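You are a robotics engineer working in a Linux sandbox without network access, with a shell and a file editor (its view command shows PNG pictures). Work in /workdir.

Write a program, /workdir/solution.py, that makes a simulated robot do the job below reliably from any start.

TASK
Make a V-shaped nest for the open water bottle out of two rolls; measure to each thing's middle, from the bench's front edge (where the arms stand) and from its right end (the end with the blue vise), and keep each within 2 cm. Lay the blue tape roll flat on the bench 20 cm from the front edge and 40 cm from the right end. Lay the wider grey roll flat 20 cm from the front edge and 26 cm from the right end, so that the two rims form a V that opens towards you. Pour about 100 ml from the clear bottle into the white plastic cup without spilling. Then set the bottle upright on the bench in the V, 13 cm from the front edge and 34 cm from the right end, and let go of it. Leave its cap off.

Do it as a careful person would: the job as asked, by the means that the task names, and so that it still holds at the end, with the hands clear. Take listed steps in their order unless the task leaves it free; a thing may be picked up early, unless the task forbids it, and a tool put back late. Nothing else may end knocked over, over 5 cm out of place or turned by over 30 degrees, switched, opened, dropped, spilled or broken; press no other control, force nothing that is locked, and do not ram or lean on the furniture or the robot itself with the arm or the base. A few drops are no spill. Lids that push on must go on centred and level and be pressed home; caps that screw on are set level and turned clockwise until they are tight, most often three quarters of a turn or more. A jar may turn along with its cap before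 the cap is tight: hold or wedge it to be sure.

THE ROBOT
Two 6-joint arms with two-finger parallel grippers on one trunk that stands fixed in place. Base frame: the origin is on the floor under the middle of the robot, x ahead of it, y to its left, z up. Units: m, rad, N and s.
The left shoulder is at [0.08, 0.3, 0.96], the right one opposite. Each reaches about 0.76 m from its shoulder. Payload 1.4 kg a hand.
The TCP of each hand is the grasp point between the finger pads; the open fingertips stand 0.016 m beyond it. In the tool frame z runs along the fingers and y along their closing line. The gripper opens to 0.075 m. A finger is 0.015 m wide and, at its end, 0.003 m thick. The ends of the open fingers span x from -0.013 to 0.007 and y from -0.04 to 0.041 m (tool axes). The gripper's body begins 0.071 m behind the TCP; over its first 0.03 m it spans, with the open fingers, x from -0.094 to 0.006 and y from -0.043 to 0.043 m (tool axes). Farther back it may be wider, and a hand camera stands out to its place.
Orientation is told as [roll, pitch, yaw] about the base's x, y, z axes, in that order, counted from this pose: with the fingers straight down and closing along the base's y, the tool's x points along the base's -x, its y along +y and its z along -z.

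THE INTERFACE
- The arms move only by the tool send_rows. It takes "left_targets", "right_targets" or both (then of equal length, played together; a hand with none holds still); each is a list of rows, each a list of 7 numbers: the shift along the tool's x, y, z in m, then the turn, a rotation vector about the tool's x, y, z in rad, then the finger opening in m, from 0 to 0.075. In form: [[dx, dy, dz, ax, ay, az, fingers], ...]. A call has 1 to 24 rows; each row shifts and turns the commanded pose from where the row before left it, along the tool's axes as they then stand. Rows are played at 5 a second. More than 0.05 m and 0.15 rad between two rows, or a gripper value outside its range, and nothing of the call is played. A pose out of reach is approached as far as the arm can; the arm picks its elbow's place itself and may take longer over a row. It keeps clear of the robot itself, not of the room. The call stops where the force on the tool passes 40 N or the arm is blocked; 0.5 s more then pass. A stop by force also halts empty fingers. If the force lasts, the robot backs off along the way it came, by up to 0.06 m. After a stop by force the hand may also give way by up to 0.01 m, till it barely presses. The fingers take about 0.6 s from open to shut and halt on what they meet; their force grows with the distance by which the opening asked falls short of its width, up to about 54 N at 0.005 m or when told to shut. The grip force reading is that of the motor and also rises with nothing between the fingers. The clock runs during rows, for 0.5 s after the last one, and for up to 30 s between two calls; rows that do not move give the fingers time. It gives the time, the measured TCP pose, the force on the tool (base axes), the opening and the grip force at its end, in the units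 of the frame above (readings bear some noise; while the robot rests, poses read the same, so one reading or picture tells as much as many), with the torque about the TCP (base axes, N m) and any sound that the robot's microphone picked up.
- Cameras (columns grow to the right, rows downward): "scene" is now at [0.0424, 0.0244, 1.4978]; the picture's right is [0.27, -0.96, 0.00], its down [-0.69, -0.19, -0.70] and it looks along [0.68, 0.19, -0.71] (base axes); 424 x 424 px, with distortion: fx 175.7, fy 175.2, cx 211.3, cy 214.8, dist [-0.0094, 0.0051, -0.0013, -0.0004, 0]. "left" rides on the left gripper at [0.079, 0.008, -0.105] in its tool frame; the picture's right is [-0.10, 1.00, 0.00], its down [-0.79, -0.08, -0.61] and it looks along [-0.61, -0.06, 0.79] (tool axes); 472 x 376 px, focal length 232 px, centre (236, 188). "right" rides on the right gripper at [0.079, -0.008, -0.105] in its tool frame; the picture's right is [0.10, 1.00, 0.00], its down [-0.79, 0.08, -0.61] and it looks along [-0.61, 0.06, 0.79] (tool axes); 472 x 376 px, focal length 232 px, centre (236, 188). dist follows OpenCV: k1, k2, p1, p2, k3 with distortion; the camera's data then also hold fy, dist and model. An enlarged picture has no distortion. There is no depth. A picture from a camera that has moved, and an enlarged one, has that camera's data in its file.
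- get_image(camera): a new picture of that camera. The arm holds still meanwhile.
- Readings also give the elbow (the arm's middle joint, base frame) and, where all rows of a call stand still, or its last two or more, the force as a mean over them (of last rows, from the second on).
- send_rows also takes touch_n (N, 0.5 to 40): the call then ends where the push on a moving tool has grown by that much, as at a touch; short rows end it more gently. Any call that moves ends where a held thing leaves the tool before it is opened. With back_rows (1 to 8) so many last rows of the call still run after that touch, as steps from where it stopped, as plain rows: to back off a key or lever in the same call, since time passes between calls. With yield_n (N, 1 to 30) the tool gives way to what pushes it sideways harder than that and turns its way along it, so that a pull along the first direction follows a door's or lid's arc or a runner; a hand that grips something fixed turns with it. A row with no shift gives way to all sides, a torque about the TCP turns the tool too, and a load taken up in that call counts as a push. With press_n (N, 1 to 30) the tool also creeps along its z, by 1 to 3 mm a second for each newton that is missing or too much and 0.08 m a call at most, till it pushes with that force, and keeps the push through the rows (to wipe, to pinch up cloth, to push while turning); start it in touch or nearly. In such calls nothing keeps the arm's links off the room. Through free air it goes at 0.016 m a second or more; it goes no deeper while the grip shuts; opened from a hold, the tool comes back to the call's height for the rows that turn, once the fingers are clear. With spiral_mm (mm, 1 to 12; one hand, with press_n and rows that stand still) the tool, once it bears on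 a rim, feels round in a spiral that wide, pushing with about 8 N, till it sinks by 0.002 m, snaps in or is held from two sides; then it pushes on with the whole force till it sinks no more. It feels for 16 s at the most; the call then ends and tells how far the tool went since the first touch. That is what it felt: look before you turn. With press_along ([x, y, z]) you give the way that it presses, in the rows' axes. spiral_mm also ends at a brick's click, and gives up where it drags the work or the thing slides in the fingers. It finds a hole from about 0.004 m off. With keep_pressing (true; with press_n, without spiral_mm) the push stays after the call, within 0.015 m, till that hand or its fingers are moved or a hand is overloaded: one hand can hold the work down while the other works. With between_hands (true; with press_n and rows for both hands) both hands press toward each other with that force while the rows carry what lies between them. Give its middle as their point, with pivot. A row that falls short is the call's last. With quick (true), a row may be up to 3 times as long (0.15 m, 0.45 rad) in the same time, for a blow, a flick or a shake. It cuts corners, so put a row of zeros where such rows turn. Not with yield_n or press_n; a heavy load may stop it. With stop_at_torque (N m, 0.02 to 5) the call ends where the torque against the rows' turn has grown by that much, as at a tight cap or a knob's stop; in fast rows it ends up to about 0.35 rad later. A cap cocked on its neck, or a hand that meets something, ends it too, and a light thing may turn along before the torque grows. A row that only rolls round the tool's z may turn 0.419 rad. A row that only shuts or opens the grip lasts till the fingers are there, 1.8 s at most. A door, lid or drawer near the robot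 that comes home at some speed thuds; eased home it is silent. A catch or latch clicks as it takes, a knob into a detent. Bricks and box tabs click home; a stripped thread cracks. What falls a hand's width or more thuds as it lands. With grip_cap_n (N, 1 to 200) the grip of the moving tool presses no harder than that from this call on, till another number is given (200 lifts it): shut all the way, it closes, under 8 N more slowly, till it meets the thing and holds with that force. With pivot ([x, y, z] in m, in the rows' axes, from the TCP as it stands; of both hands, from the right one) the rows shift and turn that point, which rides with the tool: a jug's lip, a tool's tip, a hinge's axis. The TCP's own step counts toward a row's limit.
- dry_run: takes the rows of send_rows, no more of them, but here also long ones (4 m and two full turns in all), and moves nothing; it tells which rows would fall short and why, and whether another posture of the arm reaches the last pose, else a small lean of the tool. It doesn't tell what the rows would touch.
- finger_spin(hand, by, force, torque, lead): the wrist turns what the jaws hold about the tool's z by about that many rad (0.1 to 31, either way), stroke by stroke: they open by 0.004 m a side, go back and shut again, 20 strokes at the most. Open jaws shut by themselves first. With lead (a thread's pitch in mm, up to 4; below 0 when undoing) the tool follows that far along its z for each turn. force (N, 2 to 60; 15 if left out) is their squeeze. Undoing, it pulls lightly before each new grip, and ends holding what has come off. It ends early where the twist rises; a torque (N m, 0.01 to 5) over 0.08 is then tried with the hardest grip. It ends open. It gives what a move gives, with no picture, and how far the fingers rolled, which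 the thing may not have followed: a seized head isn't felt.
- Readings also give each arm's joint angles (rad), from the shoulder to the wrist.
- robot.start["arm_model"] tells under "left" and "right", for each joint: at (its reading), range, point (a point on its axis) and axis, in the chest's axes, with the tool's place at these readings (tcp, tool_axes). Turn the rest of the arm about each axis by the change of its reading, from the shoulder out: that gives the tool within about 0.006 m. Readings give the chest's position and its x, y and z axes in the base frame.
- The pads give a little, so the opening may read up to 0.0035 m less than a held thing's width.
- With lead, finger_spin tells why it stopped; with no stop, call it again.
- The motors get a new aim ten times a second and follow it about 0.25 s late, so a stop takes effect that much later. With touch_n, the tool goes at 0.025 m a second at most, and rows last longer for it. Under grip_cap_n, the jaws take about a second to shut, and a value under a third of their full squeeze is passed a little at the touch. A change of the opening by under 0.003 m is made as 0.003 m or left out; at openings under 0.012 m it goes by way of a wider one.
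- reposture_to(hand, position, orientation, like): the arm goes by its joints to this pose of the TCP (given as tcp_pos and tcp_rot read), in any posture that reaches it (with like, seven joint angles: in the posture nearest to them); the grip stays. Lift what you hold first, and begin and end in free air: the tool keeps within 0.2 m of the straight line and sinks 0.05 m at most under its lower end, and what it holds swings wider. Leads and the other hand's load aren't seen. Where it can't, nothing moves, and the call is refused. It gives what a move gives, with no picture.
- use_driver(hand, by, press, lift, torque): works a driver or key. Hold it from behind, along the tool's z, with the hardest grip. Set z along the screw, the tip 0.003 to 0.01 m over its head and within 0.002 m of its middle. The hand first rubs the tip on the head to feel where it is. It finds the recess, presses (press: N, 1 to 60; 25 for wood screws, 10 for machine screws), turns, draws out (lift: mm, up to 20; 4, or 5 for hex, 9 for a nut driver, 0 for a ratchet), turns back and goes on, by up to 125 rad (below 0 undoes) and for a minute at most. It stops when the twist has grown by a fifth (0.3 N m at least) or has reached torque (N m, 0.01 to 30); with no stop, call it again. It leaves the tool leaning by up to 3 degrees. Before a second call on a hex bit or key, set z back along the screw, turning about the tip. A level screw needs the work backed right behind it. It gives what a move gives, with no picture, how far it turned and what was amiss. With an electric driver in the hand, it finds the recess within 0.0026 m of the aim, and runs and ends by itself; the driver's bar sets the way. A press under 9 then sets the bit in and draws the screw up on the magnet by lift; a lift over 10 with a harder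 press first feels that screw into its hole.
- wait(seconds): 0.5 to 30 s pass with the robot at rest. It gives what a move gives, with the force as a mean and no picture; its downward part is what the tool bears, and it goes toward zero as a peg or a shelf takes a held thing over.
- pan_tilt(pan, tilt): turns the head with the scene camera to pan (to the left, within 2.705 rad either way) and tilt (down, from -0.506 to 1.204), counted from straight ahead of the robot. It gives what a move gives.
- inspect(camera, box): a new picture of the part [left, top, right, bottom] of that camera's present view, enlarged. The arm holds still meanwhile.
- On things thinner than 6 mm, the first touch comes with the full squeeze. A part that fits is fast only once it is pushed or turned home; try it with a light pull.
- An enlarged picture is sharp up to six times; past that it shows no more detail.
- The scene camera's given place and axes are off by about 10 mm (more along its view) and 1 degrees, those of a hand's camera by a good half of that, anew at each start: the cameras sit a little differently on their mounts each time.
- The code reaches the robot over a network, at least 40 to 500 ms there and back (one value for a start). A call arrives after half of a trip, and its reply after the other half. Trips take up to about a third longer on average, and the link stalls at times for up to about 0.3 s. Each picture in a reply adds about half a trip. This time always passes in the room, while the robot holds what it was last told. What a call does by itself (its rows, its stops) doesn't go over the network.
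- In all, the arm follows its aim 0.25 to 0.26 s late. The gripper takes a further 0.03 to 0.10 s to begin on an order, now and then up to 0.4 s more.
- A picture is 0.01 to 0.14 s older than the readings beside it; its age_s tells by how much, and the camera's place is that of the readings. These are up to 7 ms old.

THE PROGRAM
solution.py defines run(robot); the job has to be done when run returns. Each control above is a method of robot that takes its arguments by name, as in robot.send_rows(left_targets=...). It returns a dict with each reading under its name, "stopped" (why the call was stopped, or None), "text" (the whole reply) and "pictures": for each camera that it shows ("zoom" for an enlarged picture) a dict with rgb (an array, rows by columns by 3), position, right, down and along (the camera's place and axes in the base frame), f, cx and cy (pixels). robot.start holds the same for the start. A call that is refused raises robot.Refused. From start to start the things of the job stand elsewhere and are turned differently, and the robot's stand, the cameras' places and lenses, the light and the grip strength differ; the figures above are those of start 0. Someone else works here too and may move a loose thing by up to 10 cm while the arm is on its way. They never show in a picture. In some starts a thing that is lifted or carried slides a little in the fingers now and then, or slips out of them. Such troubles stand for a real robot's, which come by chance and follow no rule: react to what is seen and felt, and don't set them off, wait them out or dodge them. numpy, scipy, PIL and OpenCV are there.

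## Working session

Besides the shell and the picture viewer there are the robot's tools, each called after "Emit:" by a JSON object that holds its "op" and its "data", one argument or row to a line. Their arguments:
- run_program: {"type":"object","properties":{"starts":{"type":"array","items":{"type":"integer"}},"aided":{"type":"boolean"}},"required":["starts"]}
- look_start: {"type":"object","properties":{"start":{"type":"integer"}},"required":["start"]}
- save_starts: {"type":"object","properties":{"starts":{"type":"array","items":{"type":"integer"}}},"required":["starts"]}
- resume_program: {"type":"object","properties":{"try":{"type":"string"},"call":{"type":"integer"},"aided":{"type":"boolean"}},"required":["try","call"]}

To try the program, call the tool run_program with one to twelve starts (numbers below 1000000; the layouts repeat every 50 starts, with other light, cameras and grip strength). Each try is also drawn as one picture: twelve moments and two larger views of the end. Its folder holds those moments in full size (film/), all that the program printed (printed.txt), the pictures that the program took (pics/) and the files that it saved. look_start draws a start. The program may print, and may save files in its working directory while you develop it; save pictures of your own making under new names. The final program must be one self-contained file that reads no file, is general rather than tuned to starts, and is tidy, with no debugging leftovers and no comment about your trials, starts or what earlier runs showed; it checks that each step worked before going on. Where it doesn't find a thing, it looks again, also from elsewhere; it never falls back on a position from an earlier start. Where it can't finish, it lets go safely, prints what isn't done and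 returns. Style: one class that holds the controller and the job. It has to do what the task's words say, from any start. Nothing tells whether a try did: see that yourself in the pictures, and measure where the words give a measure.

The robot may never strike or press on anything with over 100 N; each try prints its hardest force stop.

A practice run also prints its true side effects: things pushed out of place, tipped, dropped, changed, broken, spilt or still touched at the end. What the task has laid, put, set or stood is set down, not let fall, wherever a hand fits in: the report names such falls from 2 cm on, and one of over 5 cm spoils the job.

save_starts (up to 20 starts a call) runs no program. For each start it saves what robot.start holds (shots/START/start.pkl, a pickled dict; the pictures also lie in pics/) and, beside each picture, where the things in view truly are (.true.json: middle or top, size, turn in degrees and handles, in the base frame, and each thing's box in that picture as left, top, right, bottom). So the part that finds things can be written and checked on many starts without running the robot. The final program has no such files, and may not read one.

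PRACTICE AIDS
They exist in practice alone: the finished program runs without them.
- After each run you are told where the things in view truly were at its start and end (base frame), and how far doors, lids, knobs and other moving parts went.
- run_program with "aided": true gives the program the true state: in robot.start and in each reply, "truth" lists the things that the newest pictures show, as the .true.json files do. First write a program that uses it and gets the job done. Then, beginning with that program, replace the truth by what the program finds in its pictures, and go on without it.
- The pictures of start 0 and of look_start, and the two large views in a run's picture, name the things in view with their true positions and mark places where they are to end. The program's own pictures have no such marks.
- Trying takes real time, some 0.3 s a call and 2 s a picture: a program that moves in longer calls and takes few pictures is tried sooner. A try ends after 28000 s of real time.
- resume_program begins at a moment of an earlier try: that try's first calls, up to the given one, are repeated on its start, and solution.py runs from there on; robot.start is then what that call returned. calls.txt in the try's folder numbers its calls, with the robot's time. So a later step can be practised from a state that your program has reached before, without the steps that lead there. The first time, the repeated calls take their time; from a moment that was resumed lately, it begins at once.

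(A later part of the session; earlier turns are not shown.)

```bash
cd /workdir && cat src/c_see.py
```

```text
    # ------------------------------------------------------------------ pictures

    def camera_at(self, hand, joints, fault):
        """The place and the axes (right, down, along) of a hand's camera."""
        tcp, axes = self.forward(hand, joints + fault[:6])[:2]
        shift, lens = self.mount[hand]
        return tcp + fault[12:] + axes @ (shift + fault[6:9]), axes @ self.turn(fault[9:12]) @ lens

    @staticmethod
    def project(view, points):
        """The pixels of points; what lies behind the camera falls far outside the picture."""
        local = (points - view.eye) @ view.axes
        return view.centre + view.focal * local[..., :2] / np.maximum(local[..., 2:], 1e-4)

    @staticmethod
    def hand_balls(opening):
        """The balls of the fingers, the palm and the camera, in that order."""
        finger = FINGER_BALLS + [0, opening / 2, 0, 0]
        return np.vstack([finger, finger * [1, -1, 1, 1], PALM_BALLS, CAMERA_BALLS])

    def arm_balls(self, hand, joints, opening):
        """The middles and the radii of balls that fill out the hand and the forearm."""
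        tcp, axes, elbow, wrist = self.forward(hand, joints + self.fault[hand][:6])
        balls = self.hand_balls(opening)
        middles = tcp[..., None, :] + balls[:, :3] @ np.swapaxes(axes, -1, -2)
        forearm = np.linspace(wrist, elbow, 6, axis=-2)
        return (np.concatenate([middles, forearm], -2) + self.fault[hand][12:],
                np.concatenate([balls[:, 3], np.full(6, 0.045)]))

    def photograph(self, hand, blur=1.0):
        """A picture from a hand, with its camera's pose by the readings."""
        picture = self.robot.get_image(camera=hand)["pictures"][hand]
        view = self.prepare(picture, blur)
        view.hand, view.joints, view.play, view.close_ups = hand, self.joints(hand), np.zeros(6), {}
        view.arms = {arm: (self.joints(arm), self.reading[arm + "_gripper_width"]) for arm in HANDS}
        view.eye, view.axes = self.camera_at(hand, view.joints, self.fault[hand])
        self.mask_arms(view)
        grey = cv2.cvtColor(picture["rgb"], cv2.COLOR_RGB2GRAY)
        spots, looks = cv2.SIFT_create(contrastThreshold=0.02).detectAndCompute(
            grey, view.free.astype(np.uint8))
        view.spots = np.array([spot.pt for spot in spots]).reshape(-1, 2) - 0.25
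        view.looks = np.sqrt(looks / looks.sum(1, keepdims=True)) if spots else np.zeros((0, 128))
        return view

    def close_up(self, view, name):
        """An enlarged picture of a thing, taken while the camera is still where it took the view."""
        pixels = self.project(view, self.outline(name, self.place[name], view.eye, 24)[0])
        frame = np.array(view.free.shape[::-1])
        size = frame * np.clip(1.25 * (np.ptp(pixels, axis=0) / frame).max(), 1 / 6, 1)
        corner = np.clip((pixels.min(0) + pixels.max(0) - size) / 2, 0, frame - size)
        box = np.concatenate([corner, corner + size]).astype(int).tolist()
        close = self.prepare(self.robot.inspect(camera=view.hand, box=box)["pictures"]["zoom"])
        grid = np.stack(np.indices(close.grain.shape)[::-1], -1)
        close.free = self.lookup(view.free, view.centre + (grid - close.centre) * view.focal / close.focal)
        close.free[[0, -1]] = close.free[:, [0, -1]] = False
        close.eye, close.axes = view.eye, view.axes
        return close

    @staticmethod
    def prepare(picture, blur=1.0):
        """A smoothed picture, and the direction of its edges as a doubled angle."""
        image = cv2.GaussianBlur(picture["rgb"].astype(np.float32), (0, 0), 0.7)
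        slope = (cv2.Sobel(image, -1, 1, 0) + 1j * cv2.Sobel(image, -1, 0, 1)) / 8
        square = ndimage.gaussian_filter((slope ** 2).sum(2), blur)
        power = ndimage.gaussian_filter((np.abs(slope) ** 2).sum(2), blur)
        return SimpleNamespace(image=image, grain=square / (power + 25.0 / blur), focal=picture["f"],
                               centre=np.array([picture["cx"], picture["cy"]]))

    def mask_arms(self, view):
        """Mark the pixels that neither arm covers."""
        free = np.ones(view.image.shape[:2], np.uint8)
        for hand, (joints, opening) in view.arms.items():
            middles, radii = self.arm_balls(hand, joints, opening)
            count = 2 * len(FINGER_BALLS) if hand == view.hand else None
            depths = (middles - view.eye) @ view.axes[:, 2]
            for pixel, depth, radius in list(zip(self.project(view, middles), depths, radii))[:count]:
                if depth > 0.03:
                    cv2.circle(free, tuple(map(int, pixel)), int(view.focal * radius / depth) + 3, 0, -1)
        free[[0, 1, -2, -1]] = free[:, [0, 1, -2, -1]] = free[275:, 75:-75] = 0
        view.free = free > 0

    @staticmethod
    def lookup(table, pixels):
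        """The entries of a picture-shaped table at pixels, from its border where they miss it."""
        columns, rows = np.moveaxis(np.rint(pixels), -1, 0)
        return table[np.clip(rows, 0, table.shape[0] - 1).astype(int),
                     np.clip(columns, 0, table.shape[1] - 1).astype(int)]

    def unhidden(self, eye, points, but=()):
        """Which points none of the known things hides from the eye."""
        seen = np.ones(points.shape[:-1], bool)
        ray = eye - points
        for name, place in self.place.items():
            if name not in but:
                top = np.clip((BENCH_Z + HEIGHT[name] - points[..., 2]) / ray[..., 2], 0, 1)
                top[ray[..., 2] < 0] = 1
                apart = place - points[..., :2]
                share = np.clip((apart * ray[..., :2]).sum(-1) / (ray[..., :2] ** 2).sum(-1), 0, top)
                miss = np.linalg.norm(apart - share[..., None] * ray[..., :2], axis=-1)
                seen &= (top == 0) | (miss > RADIUS[name] + 0.003)
        return seen

    def fingertips(self, views):
        """Where the open fingers end in one hand's pictures, as (tool points, pixels)."""
        bright = np.log(np.max([view.image.max(2) for view in views], axis=0) + 20)
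        shift, lens = self.mount[views[0].hand]
        camera = SimpleNamespace(eye=shift, axes=lens, focal=views[0].focal, centre=views[0].centre)
        tips, pixels = [], []
        for side in (1, -1):
            wedge = np.array([[-0.001, 0.0, 0.016], [-0.001, 0.002, 0.016], [0.007, 0.008, -0.015],
                              [-0.028, 0.0, -0.015]])
            wedge = (wedge + [0, OPEN / 2, 0]) * [1, side, 1]
            corners = self.project(camera, wedge)
            column, row = corners[0].astype(int)
            pattern = np.full((29, 29), 255, np.uint8)
            cv2.fillConvexPoly(pattern, np.int32((corners - [column - 14, row - 8]) * 16), 0, cv2.LINE_AA, 4)
            fit = cv2.matchTemplate(bright[row - 38:row + 51, column - 44:column + 45],
                                    np.float32(pattern), cv2.TM_CCOEFF_NORMED)
            _, best, _, at = cv2.minMaxLoc(cv2.resize(fit, None, fx=5, fy=5, interpolation=cv2.INTER_CUBIC))
            if best > 0.7:
                tips.append([0.003, side * OPEN / 2, 0.018])
                pixels.append(corners[0] + (np.array(at) - 2) / 5 - 30)
        return np.reshape(tips, (-1, 3)), np.reshape(pixels, (-1, 2))

    # ------------------------------------------------------------------ outlines

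    @staticmethod
    def outline(name, places, eye, count):
        """Points on the edges that a thing shows to the eye, and the edges' directions there."""
        toward = eye[:2] - places
        bearing = np.arctan2(toward[..., 1:], toward[..., :1])
        distance = np.linalg.norm(toward, axis=-1, keepdims=True)
        parts = []
        for radius, height, whole in CIRCLES[name]:
            whole = whole and eye[2] > BENCH_Z + height + 0.01
            share = np.linspace(-1, 1, count if whole else count // 2, endpoint=False) + 1 / count
            angle = bearing + share * (np.pi if whole else 1.3)
            parts.append(np.broadcast_arrays(angle, radius, height, 0.0, 1.0, 0.0))
        for low_radius, low, high_radius, high in FLANKS[name]:
            share = np.linspace(0.1, 0.9, max(2, int(count * (high - low) / 0.3)))
            radius = low_radius + share * (high_radius - low_radius)
            for side in (1, -1):
                angle = bearing + side * np.arccos(np.minimum(radius / distance, 1))
                parts.append(np.broadcast_arrays(angle, radius, low + share * (high - low),
                                                 (high_radius - low_radius) / (high - low), 0.0, 1.0))
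        angle, radius, height, flare, around, up = np.concatenate(parts, axis=-1)
        cos, sin = np.cos(angle), np.sin(angle)
        return (np.stack([places[..., :1] + radius * cos, places[..., 1:] + radius * sin,
                          BENCH_Z + height], -1),
                np.stack([flare * cos - around * sin, flare * sin + around * cos, up], -1))

    def on_bench(self, measures, bench=None):
        """Base-frame places for distances from the front edge and from the right end."""
        front, end, skew = self.bench if bench is None else bench
        return [front, end] + np.asarray(measures) @ self.about(EZ, skew)[:2, :2].T

    @staticmethod
    def raised(places, height=0.0):
        places = np.asarray(places)
        return np.concatenate([places, np.full(places.shape[:-1] + (1,), BENCH_Z + height)], -1)

    def agreement(self, view, points, directions, but=()):
        """How well the picture's edges run along an outline at each point, and which show."""
        pixels = self.project(view, points)
        along = (self.project(view, points + 1e-4 * directions) - pixels) @ [1, 1j]
        seen = self.lookup(view.free, pixels) & self.unhidden(view.eye, points, but)
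        across = -along.conj() / (along + 1e-12)
        return (self.lookup(view.grain, pixels) * across).real * seen, seen

    def search(self, name, views, middle, reach, step, but=()):
        """The place within `reach` of `middle` that best fits a thing's outline, and how well."""
        offsets = [np.arange(-half, half + step / 2, step) for half in np.broadcast_to(reach, 2)]
        places = middle + np.stack(np.meshgrid(*offsets, indexing="ij"), -1)
        total = weight = 0.0
        for view in views:
            fit, seen = self.agreement(view, *self.outline(name, places, view.eye, 24), (name, *but))
            total = total + fit.mean(-1)
            weight = weight + seen.mean(-1)
        score = total / np.maximum(weight, 0.4 * len(views))
        best = np.unravel_index(score.argmax(), score.shape)
        return places[best], score[best]

    def edge_points(self, view, points, directions, but, reach):
        """For the outline's points that show: the nearest strong edge's pixel and its normal."""
        pixels = self.project(view, points)
        along = self.project(view, points + 1e-4 * directions) - pixels
        normals = along[:, ::-1] * [-1, 1] / (np.linalg.norm(along, axis=1, keepdims=True) + 1e-12)
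        offsets = np.arange(-reach - 0.5, reach + 0.6, 0.25)
        probes = pixels[:, None] + offsets[:, None] * normals[:, None]
        profile = cv2.remap(view.image, np.float32(probes), None, cv2.INTER_CUBIC)
        strength = np.linalg.norm(profile[:, 4:] - profile[:, :-4], axis=2)
        offsets = offsets[2:-2]
        peaks = strength == ndimage.maximum_filter1d(strength, 5, axis=1)
        best = (peaks * np.sqrt(strength) * np.exp(-(offsets / reach) ** 2)).argmax(1)
        inner, each = np.clip(best, 1, len(offsets) - 2), np.arange(len(points))
        before, peak, after = (strength[each, inner + step] for step in (-1, 0, 1))
        fine = offsets[inner] + 0.125 * (after - before) / (2 * peak - before - after + 1e-6)
        good = ((best == inner) & (peak > 6) & self.lookup(view.free, pixels)
                & self.unhidden(view.eye, points, but))
        return good, pixels + fine[:, None] * normals, normals

    def gather_edges(self, views, names, reach):
        """Edges of the bench and the named things: view, owner, point on it, pixel and normal."""
        found = [np.zeros((0, 9))]
        for index, view in enumerate(views):
            for owner, name in enumerate(names):
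                close = view.close_ups.get(name, view)
                close.eye, close.axes, zoom = view.eye, view.axes, close.focal / view.focal
                points, directions = self.outline(name, self.place[name], view.eye, 48)
                good, pixels, normals = self.edge_points(close, points, directions, (name,),
                                                         reach * zoom ** 0.6)
                pixels = view.centre + (pixels - close.centre) / zoom
                points[:, :2] -= self.place[name]
                found.append(np.c_[np.tile([index, owner], (len(good), 1)), points, pixels, normals][good])
            for axis, length in enumerate((0.5, 0.9) if len(views) > 1 else ()):
                measures = np.outer(np.arange(0.01, length, 0.015), np.eye(2)[axis])
                good, pixels, normals = self.edge_points(
                    view, self.raised(self.on_bench(measures)), np.eye(3)[axis], (), reach)
                found.append(np.c_[np.tile([index, -1], (len(good), 1)), self.raised(measures),
                                   pixels, normals][good])
        found = np.vstack(found)
        return found[:, 0].astype(int), found[:, 1].astype(int), found[:, 2:5], found[:, 5:7], found[:, 7:]

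    # ------------------------------------------------------------------ calibration

    @staticmethod
    def pair_up(looks, others):
        """Indices of the spots in two sets that look like each other and like no third."""
        if min(len(looks), len(others)) < 2:
            return np.zeros(0, int), np.zeros(0, int)
        unlike = 1 - looks @ others.T
        best = unlike.argmin(1)
        first, second = np.partition(unlike, 1, axis=1)[:, :2].T
        good = (first < 0.56 * second) & (unlike.argmin(0)[best] == np.arange(len(best)))
        return np.flatnonzero(good), best[good]

    def track(self, views):
        """Landmarks that three views or more show: for each sighting its view, spot and landmark."""
        starts = np.cumsum([0] + [len(view.spots) for view in views])
        links = [np.zeros((2, 0), int)]
        for i, one in enumerate(views):
            for k, two in enumerate(views[:i]):
                ours, theirs = self.pair_up(one.looks, two.looks)
                if len(ours) >= 15:
                    _, good = cv2.findEssentialMat(one.spots[ours], two.spots[theirs], one.focal,
                                                   tuple(one.centre), cv2.RANSAC, 0.999, 1.0)
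                    if good is not None and (good > 0).sum() >= 15:
                        links.append(np.array([starts[i] + ours, starts[k] + theirs])[:, good[:, 0] > 0])
        links = np.hstack(links)
        graph = sparse.coo_matrix((np.ones(links.shape[1]), tuple(links)), (starts[-1],) * 2)
        groups = csgraph.connected_components(graph, directed=False)[1]
        owner = np.repeat(np.arange(len(views)), np.diff(starts))
        sightings = np.bincount(groups)
        distinct = np.bincount(np.unique(np.c_[groups, owner], axis=0)[:, 0])
        keep = np.flatnonzero(((sightings >= 3) & (sightings == distinct))[groups])
        _, first, landmark = np.unique(groups[keep], return_index=True, return_inverse=True)
        spots = np.vstack([view.spots for view in views])[keep]
        self.looks = np.vstack([view.looks for view in views])[keep], landmark
        guesses = np.array([views[index].eye + views[index].axes
                            @ np.append((spot - views[index].centre) / views[index].focal, 1)
                            for index, spot in zip(owner[keep][first], spots[first])]) - ANCHOR
        self.landmarks = np.c_[guesses[:, 1:], np.ones(len(guesses))] / np.maximum(guesses[:, :1], 0.1)
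        return owner[keep], landmark, spots

    @staticmethod
    def rays_to(landmarks, eyes):
        """A landmark is kept as its two slopes and its inverse depth, seen from ANCHOR along x."""
        return np.c_[np.ones(len(landmarks)), landmarks[:, :2]] + landmarks[:, 2:] * (ANCHOR - eyes)

    def adjust(self, views, sightings, names, schedule, tips=None):
        """Fit the cameras' poses and the named things' places to landmarks and edges.

        `names` tells for each thing how far off its place may be. Each round of the schedule gives
        the pixels by which landmarks and edges may be off. With `tips` this is the survey: the
        arms' faults, the bench and the landmarks are fitted too.
        """
        survey = tips is not None
        seen_in, landmark, spots = sightings
        joints = np.array([view.joints for view in views])
        left = np.array([view.hand == "left" for view in views])
        focal, centre = views[0].focal, views[0].centre
        state = np.concatenate([self.fault["left"], self.fault["right"], self.bench,
                                *[self.place[name] for name in names], *[view.play for view in views]])
        spread = np.concatenate([np.tile(FAULT_SPREAD, 2) * survey, np.array([0.1, 0.1, 0.01]) * survey,
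                                 np.repeat(list(names.values()), 2), np.full(6 * len(views), PLAY_SPREAD)])
        places = slice(33, 33 + 2 * len(names))
        expected = np.zeros(len(state))
        expected[30:32], expected[places] = state[30:32], state[places]
        free = np.flatnonzero(spread)

        def cameras(state):
            eyes, axes = np.zeros((len(views), 3)), np.zeros((len(views), 3, 3))
            truly = joints + state[places.stop:].reshape(-1, 6)
            for hand, own, fault in zip(HANDS, (left, ~left), (state[:15], state[15:30])):
                eyes[own], axes[own] = self.camera_at(hand, truly[own], fault)
            return eyes, axes

        def pixels_of(rays, axes):
            local = np.einsum("...i,...ij->...j", rays, axes)
            return centre + focal * local[:, :2] / local[:, 2:]

        def misses(state, landmarks):
            eyes, axes = cameras(state)
            rays = self.rays_to(landmarks[landmark], eyes[seen_in])
            parts = [(pixels_of(rays, axes[seen_in]) - spots).ravel()]
            if edges:
                index, owner, points, pixels, normals = edges
                points = points.copy()
                points[:, :2] += np.append(state[places], [0, 0]).reshape(-1, 2)[owner]
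                points[owner < 0, :2] = self.on_bench(points[owner < 0, :2], state[30:33])
                parts.append(((pixels_of(points - eyes[index], axes[index]) - pixels) * normals).sum(1))
            for hand, fault in zip(HANDS, (state[:15], state[15:30])) if survey else ():
                (shift, lens), (points, pixels) = self.mount[hand], tips[hand]
                parts.append((pixels_of(points - shift - fault[6:9], self.turn(fault[9:12]) @ lens)
                              - pixels).ravel())
            return np.concatenate(parts)

        count = 2 * len(spots)
        for spot_slack, edge_reach in schedule:
            edges = edge_reach and self.gather_edges(views, names, edge_reach)
            miss = misses(state, self.landmarks)
            slopes = np.array([misses(state + nudge, self.landmarks) - miss
                               for nudge in 1e-6 * np.eye(len(state))[free]]).T / 1e-6
            weight = np.full(len(miss), 4.0)
            weight[:count] = np.repeat(4 / (spot_slack ** 2 + (miss[:count].reshape(-1, 2) ** 2).sum(1)), 2)
            if edges:
                part = slice(count, count + len(edges[0]))
                weight[part] = 1 / ((0.2 * edge_reach) ** 2 + miss[part] ** 2)
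            normal = slopes.T @ (weight[:, None] * slopes) + np.diag(spread[free] ** -2.0)
            pull = slopes.T @ (weight * miss) + (state - expected)[free] / spread[free] ** 2
            if survey:
                own = np.array([(misses(state, self.landmarks + nudge) - miss)[:count]
                                for nudge in 1e-6 * np.eye(3)]).T / 1e-6
                columns = 3 * np.repeat(landmark, 2)[:, None] + np.arange(3)
                own = sparse.csr_matrix((own.ravel(), columns.ravel(), 3 * np.arange(count + 1)))
                weighted = own.T @ sparse.diags(weight[:count])
                solve = splu((weighted @ own + 0.1 * sparse.identity(own.shape[1])).tocsc()).solve
                coupling, own_pull = weighted @ slopes[:count], weighted @ miss[:count]
                normal -= coupling.T @ solve(coupling)
                pull -= coupling.T @ solve(own_pull)
            step = -np.linalg.solve(normal, pull)
            if survey:
                self.landmarks -= solve(own_pull + coupling @ step).reshape(-1, 3)
            state[free] += step
            self.fault = {"left": state[:15].copy(), "right": state[15:30].copy()}
            self.bench = state[30:33].copy()
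            self.place.update(zip(names, state[places].reshape(-1, 2).copy()))
            for view, play, eye, axes in zip(views, state[places.stop:].reshape(-1, 6), *cameras(state)):
                view.play, view.eye, view.axes = play.copy(), eye, axes
        return np.linalg.norm(miss[:count].reshape(-1, 2), axis=1)

    def find_bench(self, views):
        """Find the front edge and the right end of the bench, as the lines that fit best."""
        for axis, tries, span in ((0, (0.25, 0.55), (-0.2, 0.4)), (1, (-0.6, -0.1), (0.5, 0.8))):
            across, along = np.meshgrid(np.arange(*tries, 0.002), np.arange(*span, 0.015), indexing="ij")
            points = self.raised(np.stack([along, across] if axis else [across, along], -1))
            fit, seen = np.sum([self.agreement(view, points, np.eye(3)[1 - axis]) for view in views], (0, 3))
            score = fit / np.maximum(seen, 0.2 * len(views) * along.shape[1])
            if score.max() < 0.4:
                raise RuntimeError("the edges of the bench were not found")
            self.bench[axis] = across[score.argmax(), 0]

    def map_clutter(self, views):
        """Map how far each spot of the bench is from stuff that has no part in the job."""
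        measures = np.stack(np.indices(MAP_SHAPE), -1) * MAP_STEP
        points = self.raised(self.on_bench(measures))
        bare = (measures < 0.02).any(-1)
        for view in views:
            pixels = self.project(view, points)
            flat = np.log(cv2.remap(view.image, np.float32(pixels), None, cv2.INTER_LINEAR) + 20)
            detail = np.linalg.norm(cv2.Laplacian(cv2.GaussianBlur(flat, (0, 0), 0.8), -1), axis=2)
            plain = (self.lookup(view.free, pixels) & self.unhidden(view.eye, points)
                     & (ndimage.maximum_filter(detail, 2) < 0.025))
            if plain.any():
                hue = flat[..., ::2] - flat[..., 1:2]
                plain &= np.linalg.norm(hue - np.median(hue[plain], axis=0), axis=2) < 0.25
                bare |= self.large_patches(ndimage.binary_opening(plain, iterations=2), 0.013)
        for name, place in self.place.items():
            bare |= np.linalg.norm(points[..., :2] - place, axis=2) < RADIUS[name] + 0.025
        clutter = self.large_patches(ndimage.binary_opening(~bare, np.ones((7, 7))), 0.005)
        self.clutter = ndimage.distance_transform_edt(~clutter) * MAP_STEP

    @staticmethod
    def large_patches(marked, area):
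        patches = ndimage.label(marked)[0]
        return marked & (np.bincount(patches.ravel())[patches] * MAP_STEP ** 2 > area)

    def sightings_in(self, views):
        """The landmarks of the survey that show in later views, in the form that `track` gives."""
        looks, landmarks = self.looks
        found = [np.zeros((0, 4))]
        for index, view in enumerate(views):
            pixels = self.project(view, view.eye + self.rays_to(self.landmarks, view.eye))[landmarks]
            near = np.abs(view.spots[:, None] - pixels).max(2) < 10
            alike = near * (view.looks @ looks.T)
            good = alike.max(1) > 0.92
            found.append(np.c_[np.full(len(good), index), landmarks[alike.argmax(1)], view.spots][good])
        found = np.vstack(found)
        return found[:, 0].astype(int), found[:, 1].astype(int), found[:, 2:]

    def keep_fixed_landmarks(self, misses):
        """Forget the sightings that fit badly, and those of the things that will be moved."""
        looks, landmarks = self.looks
        points = ANCHOR + self.rays_to(self.landmarks, ANCHOR) / np.maximum(self.landmarks[:, 2:], 1e-3)
        fixed = np.bincount(landmarks, misses < 1) >= 3
        for name, place in self.place.items():
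            fixed &= np.linalg.norm(points[:, :2] - place, axis=1) > RADIUS[name] + 0.03
        keep = fixed[landmarks] & (misses < 1)
        self.looks = looks[keep], landmarks[keep]
```

```bash
cd /workdir && cat src/d_plan.py
```

```text
    # ------------------------------------------------------------------ planning

    def measures(self, places):
        """The distances of base-frame places from the front edge and from the right end."""
        return (places - self.bench[:2]) @ self.about(EZ, self.bench[2])[:2, :2]

    def gaps(self, middles, radii, but=()):
        """How far the nearest of some balls is from the clutter and the things on the bench."""
        places, rise = middles[..., :2], middles[..., 2] - BENCH_Z
        aside = self.lookup(self.clutter, self.measures(places)[..., ::-1] / MAP_STEP)
        gap = np.hypot(aside, np.maximum(rise - CLUTTER_HEIGHT, 0))
        for name, place in self.place.items():
            if name not in but:
                aside = np.linalg.norm(places - place, axis=-1) - RADIUS[name]
                apart = np.hypot(np.maximum(aside, 0), np.maximum(rise - HEIGHT[name], 0))
                gap = np.minimum(gap, apart - 0.008 * (name == "bottle"))
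        return (gap - radii).min(-1)

    def elbow_room(self, name, places, but=()):
        """How far a thing that stood at these places would be from all else, and from the edges."""
        measures = self.measures(places)
        room = np.minimum(self.lookup(self.clutter, measures[..., ::-1] / MAP_STEP) + 0.01,
                          measures.min(-1) + RADIUS[name] / 2)
        for other, place in self.place.items():
            if other != name and other not in but:
                room = np.minimum(room, np.linalg.norm(places - place, axis=-1) - RADIUS[other])
        return room - RADIUS[name]

    @staticmethod
    def ease(joints):
        """How far a posture is from the joints' ends, from a straight arm and from a folded one."""
        return (np.minimum(joints - JOINT_MIN, JOINT_MAX - joints) - [0.06, 0.06, 0.15, 0.06, 0.06, 0.06]).min(-1)

    def airspace(self, hand, joints, others):
        """How far an empty hand is from the bench, all on it, the trunk and the other arm's postures."""
        middles, radii = self.arm_balls(hand, joints, OPEN)
        theirs, their_radii = self.arm_balls(OTHER[hand], np.atleast_2d(others), OPEN)
        apart = cKDTree(theirs.reshape(-1, 3)).query(middles, distance_upper_bound=0.25)[0] - their_radii.max()
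        trunk = np.linalg.norm(middles[..., :2], axis=-1) - 0.17
        fixed = np.minimum(np.minimum(apart, trunk), middles[..., 2] - BENCH_Z)
        return np.minimum(self.gaps(middles, radii), (fixed - radii).min(-1))

    def postures(self, hand, count):
        """The survey's postures, followed by random ones."""
        drawn = self.random.uniform([-0.5, -0.8, 0.5, -0.3, -1.3, -1.95], [1.1, 1.0, 2.3, 1.45, 1.3, 1.95], (count, 6))
        return np.vstack([SURVEY, drawn]) * ([-1, 1, 1, 1, -1, -1] if hand == "left" else 1)

    def route(self, hand, goal):
        """A posture by way of which an empty hand gets to the goal through free air."""
        start, other = self.aim[hand], self.aim[OTHER[hand]]
        middle = (start + goal) / 2
        vias = np.vstack([middle, self.postures(hand, 100), *[
            centre + self.random.normal(0, 0.25, (60, 6)) for centre in (start, middle, goal)]])
        vias = vias[self.ease(vias) > -0.1]
        paths = np.concatenate([np.linspace(start, vias, 12, axis=1), np.linspace(vias, goal, 12, axis=1)], 1)
        tcp = self.forward(hand, paths)[0]
        from_ends = [np.linalg.norm(tcp - tcp[:, end, None], axis=2) for end in (0, -1)]
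        room = self.airspace(hand, paths, other)
        wanted = np.minimum(np.minimum(room[:, :1] + from_ends[0] / 5, room[:, -1:] + from_ends[1] / 5), 0.04)
        lack = (wanted - room).max(1)
        if lack.min() > 0.02:
            raise RuntimeError("there is no free way for the %s hand" % hand)
        return vias[(np.linalg.norm(np.diff(paths, axis=1), axis=2).sum(1) + 300 * lack).argmin()]

    def station(self, hand, points, name, busy, grip, steep):
        """A posture whose camera sees the points past the other arm, which will pass the `busy`
        postures and end in the last one. `steep` is the least sine of the line of sight."""
        joints = np.vstack([self.aim[hand], self.postures(hand, 30000)])
        liking = np.ones(len(joints))
        liking[:1 + len(SURVEY)] = [1.3] + [1.4] * len(SURVEY)
        eyes, axes = self.camera_at(hand, joints, self.fault[hand])
        rays = points.mean(0) - eyes
        distance = np.linalg.norm(rays, axis=1)
        right, down, along = np.einsum("ni,nij->jn", rays, axes)
        keep = np.flatnonzero((np.abs(right) < 0.75 * along) & (np.abs(down / along + 0.33) < 0.27)
                              & (along > 0) & (-rays[:, 2] > steep * distance) & (distance > 0.22))
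        keep = keep[self.airspace(hand, joints[keep], busy) > 0.04]
        middles, radii = self.arm_balls(grip.hand, busy[-1], HOLDS[grip.name].opening)
        if name != grip.name:
            middles, radii = map(np.concatenate, zip((middles, radii), self.bottle_balls(grip, busy[-1])))
        landmarks = self.landmarks[np.unique(self.looks[1])]
        scores = []
        for index in keep:
            sight = eyes[index] - points
            share = np.clip(((middles[:, None] - points) * sight).sum(2) / (sight ** 2).sum(1), 0, 1)
            clear = np.linalg.norm(points + share[..., None] * sight - middles[:, None], axis=2) > radii[:, None]
            seen = clear.all(0) & self.unhidden(eyes[index], points, (name, grip.name))
            local = self.rays_to(landmarks, eyes[index]) @ axes[index]
            marks = (np.abs(local[:, :2] + [0, 0.2] * local[:, 2:]) < [1.0, 0.6] * local[:, 2:]).all(1).mean()
            scores.append(liking[index] * seen.mean() ** 2 * min(0.1 + marks, 0.4) / (distance[index] + 0.1))
        if not np.any(scores):
            raise RuntimeError("the %s camera gets no view of the %s" % (hand, name))
        note("station", hand, keep[np.argmax(scores)], max(scores), distance[keep[np.argmax(scores)]])
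        return joints[keep[np.argmax(scores)]]

    @staticmethod
    def grip_offset(name, pitch, side):
        """Where the TCP is from the middle of a thing's foot: ahead, to the left and up."""
        hold, sin, cos = HOLDS[name], np.sin(pitch), np.cos(pitch)
        if name == "bottle":  # as low as the camera under the hand allows
            return np.array([0.0, 0.0, max(0.075, 0.04 + 0.082 * sin - 0.11 * cos)])
        depth = min(hold.depth, (hold.chord - 0.02 * cos) * cos / sin)
        return np.array([depth * sin / cos / 2 - 0.003 * cos - 0.016 * sin, side * hold.wall,
                         HEIGHT[name] - depth + 0.016 * cos + 0.007 * sin])

    def grips(self, name):
        """The ways to hold a thing, each with a cost."""
        hold = HOLDS[name]
        for hand, turn, side in product(HANDS, np.radians(range(-60, 61, 12)), (1, -1) if hold.wall else (0,)):
            for rank, pitch in enumerate(np.radians(hold.pitches)):
                yield SimpleNamespace(name=name, hand=hand, turn=turn, pitch=pitch, origin=self.place[name],
                                      offset=self.grip_offset(name, pitch, side),
                                      cost=0.15 * rank + 0.8 * abs(turn))

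    def holding(self, grip, places, lift=0.0, back=0.0, tilt=0.0):
        """The postures that hold a thing at these places, or stand back from that.

        The tool swings with the arm, save with the cup, which must not be turned. A tilt turns it
        about the level line through the TCP that points ahead."""
        places, lift, back = np.asarray(places), np.asarray(lift)[..., None], np.asarray(back)[..., None]
        level = self.about(EZ, self.heading(grip, places))
        tcp = self.raised(places) + level @ grip.offset + lift * EZ - back * level[..., 0]
        axes = level @ self.about(EX, tilt) @ self.attitude(0.0, grip.pitch)
        return self.joints_for(grip.hand, tcp, axes)

    @staticmethod
    def heading(grip, places):
        x, y = np.moveaxis((grip.origin if grip.name == "cup" else places) - BASE[grip.hand][:2], -1, 0)
        return np.arctan2(y, x) + grip.turn

    def way_in(self, grip, place, stages=np.linspace(0, 3, 7)):
        """The postures from the stand-off, at stage 0, to the hold, at stage 3."""
        back, lift = (np.interp(stages, range(4), part) for part in np.transpose(HOLDS[grip.name].way))
        return self.holding(grip, place, lift, back)

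    def bottle_balls(self, grip, joints):
        """Balls that fill out the bottle in the hand."""
        tcp, axes = self.pose_at(grip.hand, joints)
        heights, radii = BOTTLE_BALLS.T
        local = (np.outer(heights, EZ) - grip.offset) @ self.attitude(0.0, grip.pitch)
        return tcp[..., None, :] + local @ np.swapaxes(axes, -1, -2), radii

    def strain(self, grip, joints, opening, but):
        """A cost for postures: it grows near things and near the joints' ends, and is infinite there."""
        room = self.gaps(*self.arm_balls(grip.hand, joints, opening), (grip.name, *but))
        ease = self.ease(joints)
        return np.where((room < ROOM) | (ease < 0), np.inf, np.exp((ROOM - room) / 0.008) * 2 + np.exp(-ease / 0.1))

    def carry_way(self, grip, start, goal, but=()):
        """Places that lead a held thing round the others, just above the bench, and their cost."""
        if np.linalg.norm(goal - start) < 0.02:
            return np.array([start, goal]), 0.0
        corner = goal - 0.01 * np.floor(self.measures(goal) / 0.01)
        places = (corner + 0.01 * np.stack(np.indices((42, 92)), -1)).reshape(-1, 2)
        first, last = (np.linalg.norm(places - end, axis=1).argmin() for end in (start, goal))
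        room = self.elbow_room(grip.name, places, but)
        from_ends = np.minimum(*(np.linalg.norm(places - end, axis=1) for end in (start, goal)))
        free = np.flatnonzero(room > np.minimum(from_ends / 2 - 0.008, ROOM))
        cost = np.full(len(places), np.inf)
        cost[free] = 1 + 8 * np.exp(-room[free] / 0.01) + self.strain(
            grip, self.holding(grip, places[free], LIFT), HOLDS[grip.name].width, but)
        free = np.flatnonzero(np.isfinite(cost))
        one, two = free[cKDTree(places[free]).query_pairs(0.023, output_type="ndarray").T]
        lengths = np.linalg.norm(places[one] - places[two], axis=1) * (cost[one] + cost[two]) / 2
        graph = sparse.csr_matrix((lengths, (one, two)), (len(places),) * 2)
        totals, before = csgraph.dijkstra(graph, False, last, True)
        if np.isinf(totals[first]):
            return None, np.inf
        way = [start]
        node = before[first]
        while node >= 0:
            way.append(places[node])
            node = before[node]
        return np.array(way), totals[first]

    def plan_carry(self, name, goal, but=()):
        """The best grip and way to bring a thing to the goal, if the things in `but` were gone."""
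        start, grips, plans = self.place[name], [], []
        if self.elbow_room(name, goal, but) < -0.002:
            return None
        for grip in self.grips(name):
            joints = np.vstack([self.way_in(grip, start), self.way_in(grip, goal)])
            if self.ease(joints).min() > 0:
                grip.cost += self.strain(grip, joints, HOLDS[name].opening, but).max()
                grips.append(grip)
        for grip in sorted(grips, key=lambda grip: grip.cost)[:12]:
            if np.isfinite(grip.cost) and len(plans) < 3:
                way, cost = self.carry_way(grip, start, goal, but)
                if way is not None:
                    passes = np.vstack([self.way_in(grip, start), self.holding(grip, way, LIFT),
                                        self.way_in(grip, goal)])
                    plans.append(SimpleNamespace(grip=grip, way=way, passes=passes, cost=grip.cost + cost))
        return min(plans, key=lambda plan: plan.cost, default=None)

    def plan_pour(self, but=()):
        """The best grip and way to bring the bottle beside the cup and tilt it there."""
        start, options = self.place["bottle"], []
        for grip in self.grips("bottle"):
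            way_in = self.way_in(grip, start)
            if self.ease(way_in).min() > 0:
                grip.cost += self.strain(grip, way_in, OPEN, but).max()
                for side, higher in product((1, -1), (0.0, 0.015, 0.03)):
                    joints = self.pouring(grip, side, higher, np.radians(range(0, 91, 5)))
                    room = self.gaps(*self.bottle_balls(grip, joints), ("bottle", *but)).min()
                    middles, radii = self.arm_balls(grip.hand, joints, HOLDS["bottle"].width)
                    if (room > 0.006 and (middles[..., 2] - radii).min() > BENCH_Z + ROOM
                            and self.elbow_room("bottle", self.pour_place(grip, side), but) > ROOM):
                        cost = self.strain(grip, joints, HOLDS["bottle"].width, but).max() + 25 * higher
                        options.append((grip.cost + cost + (side != SIDE[grip.hand]), grip, side, higher, joints))
        plans = []
        for cost, grip, side, higher, joints in sorted(options, key=lambda option: option[0])[:16]:
            way = self.carry_way(grip, start, self.pour_place(grip, side), but)[0] if np.isfinite(cost) else None
            if way is not None:
                passes = np.vstack([self.way_in(grip, start), self.holding(grip, way, LIFT), joints])
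                plans.append(SimpleNamespace(grip=grip, way=way, passes=passes, side=side, higher=higher, cost=cost,
                                             finishes=self.way_to_nest(grip, way[-1]) is not None))
                if plans[-1].finishes:
                    return plans[-1]
        return plans[0] if plans else None

    def way_to_nest(self, grip, start):
        """The way by which the bottle gets into the V without a change of grip, if there is one."""
        if np.isfinite(self.strain(grip, self.way_in(grip, self.final["bottle"]), OPEN, ()).max()):
            return self.carry_way(grip, start, self.final["bottle"])[0]
        return None

    def pour_place(self, grip, side):
        """Where the bottle is held to pour: square to the hand's heading, left of the cup for side 1."""
        place, beside = self.place["cup"], [-0.006, side * (HEIGHT["bottle"] - grip.offset[2] + 0.012)]
        for _ in range(5):
            place = self.place["cup"] + self.about(EZ, self.heading(grip, place))[:2, :2] @ beside
        return place

    def pouring(self, grip, side, higher, tilts):
        """The postures that tilt the bottle towards the cup."""
        lift = np.interp(np.degrees(tilts), (0, 15), (LIFT, POUR_HEIGHT + higher - grip.offset[2]))
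        return self.holding(grip, self.pour_place(grip, side), lift, tilt=side * tilts)

    def plan_parking(self, name, plan):
        """A plan that takes a thing out of the way of another plan, and off the rolls' places."""
        grip, here = plan.grip, self.place[name]
        places = self.on_bench(np.stack(np.indices((17, 45)), -1).reshape(-1, 2) * 0.02 + 0.05)
        middles, radii = self.arm_balls(grip.hand, plan.passes, HOLDS[grip.name].opening)
        low = middles[..., 2] - radii < BENCH_Z + HEIGHT[name] + 0.03
        discs = [np.c_[middles[low, :2], np.broadcast_to(radii, low.shape)[low]],
                 np.c_[plan.way, np.full(len(plan.way), RADIUS[grip.name])]]
        discs += [[[*self.final[other], RADIUS[other]]] for other in THINGS if other != name]
        discs = np.vstack(discs)
        room = (np.linalg.norm(places[:, None] - discs[:, :2], axis=2) - discs[:, 2]).min(1) - RADIUS[name]
        room = np.minimum(room, self.elbow_room(name, places) + 0.01)
        cost = np.linalg.norm(places - here, axis=1) + 0.15 * np.exp(-(room - 0.025) / 0.02)
        cost[(room < 0.025) | (np.linalg.norm(places - here, axis=1) < 0.02)] = np.inf
        for _ in range(10):
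            best = cost.argmin()
            parking = np.isfinite(cost[best]) and self.plan_carry(name, places[best])
            if parking:
                return parking
            cost[np.linalg.norm(places - places[best], axis=1) < 0.05] = np.inf
        return None

    def arrange(self, fixed):
        """Share out the leeway: the final places, with the `fixed` things left where they are.

        Gives the places and the least slack that they leave to any limit or between two things."""
        anchors = np.array([self.cup_home if name == "cup" else self.goal(name) for name in THINGS])
        limits = np.array([self.cup_leeway if name == "cup" else TOLERANCE for name in THINGS])
        radii = np.array([RADIUS[name] for name in THINGS])
        loose = np.array([name not in fixed for name in THINGS])
        one, two = np.triu_indices(len(THINGS), 1)
        counts = np.concatenate([np.ones_like(loose), loose[one] | loose[two]])

        def laid_out(shifts):
            return np.where(loose[:, None], anchors + shifts.reshape(-1, 2) / 1000, [self.place[name] for name in THINGS])

        def slack(shifts):
            places = laid_out(shifts)
            return np.concatenate([limits - np.linalg.norm(places - anchors, axis=1),
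                                   np.linalg.norm(places[one] - places[two], axis=1) - radii[one] - radii[two]])[counts]

        def cost(shifts):
            return np.logaddexp.reduce(np.append(-slack(shifts) / 0.0015, -5.0)) + ((shifts / 1000 / np.repeat(limits, 2)) ** 2).sum() * 0.5

        tries = [minimize(cost, np.outer(limits * 800 * (limits > TOLERANCE), [np.cos(angle), np.sin(angle)]).ravel())
                 for angle in np.radians([0, 90, 180, 270])]
        best = min(tries, key=lambda result: result.fun).x
        return dict(zip(THINGS, laid_out(best))), slack(best).min()

    def goal(self, name):
        return self.on_bench(np.add(GOALS[name], [LIPPING, 0]))
```

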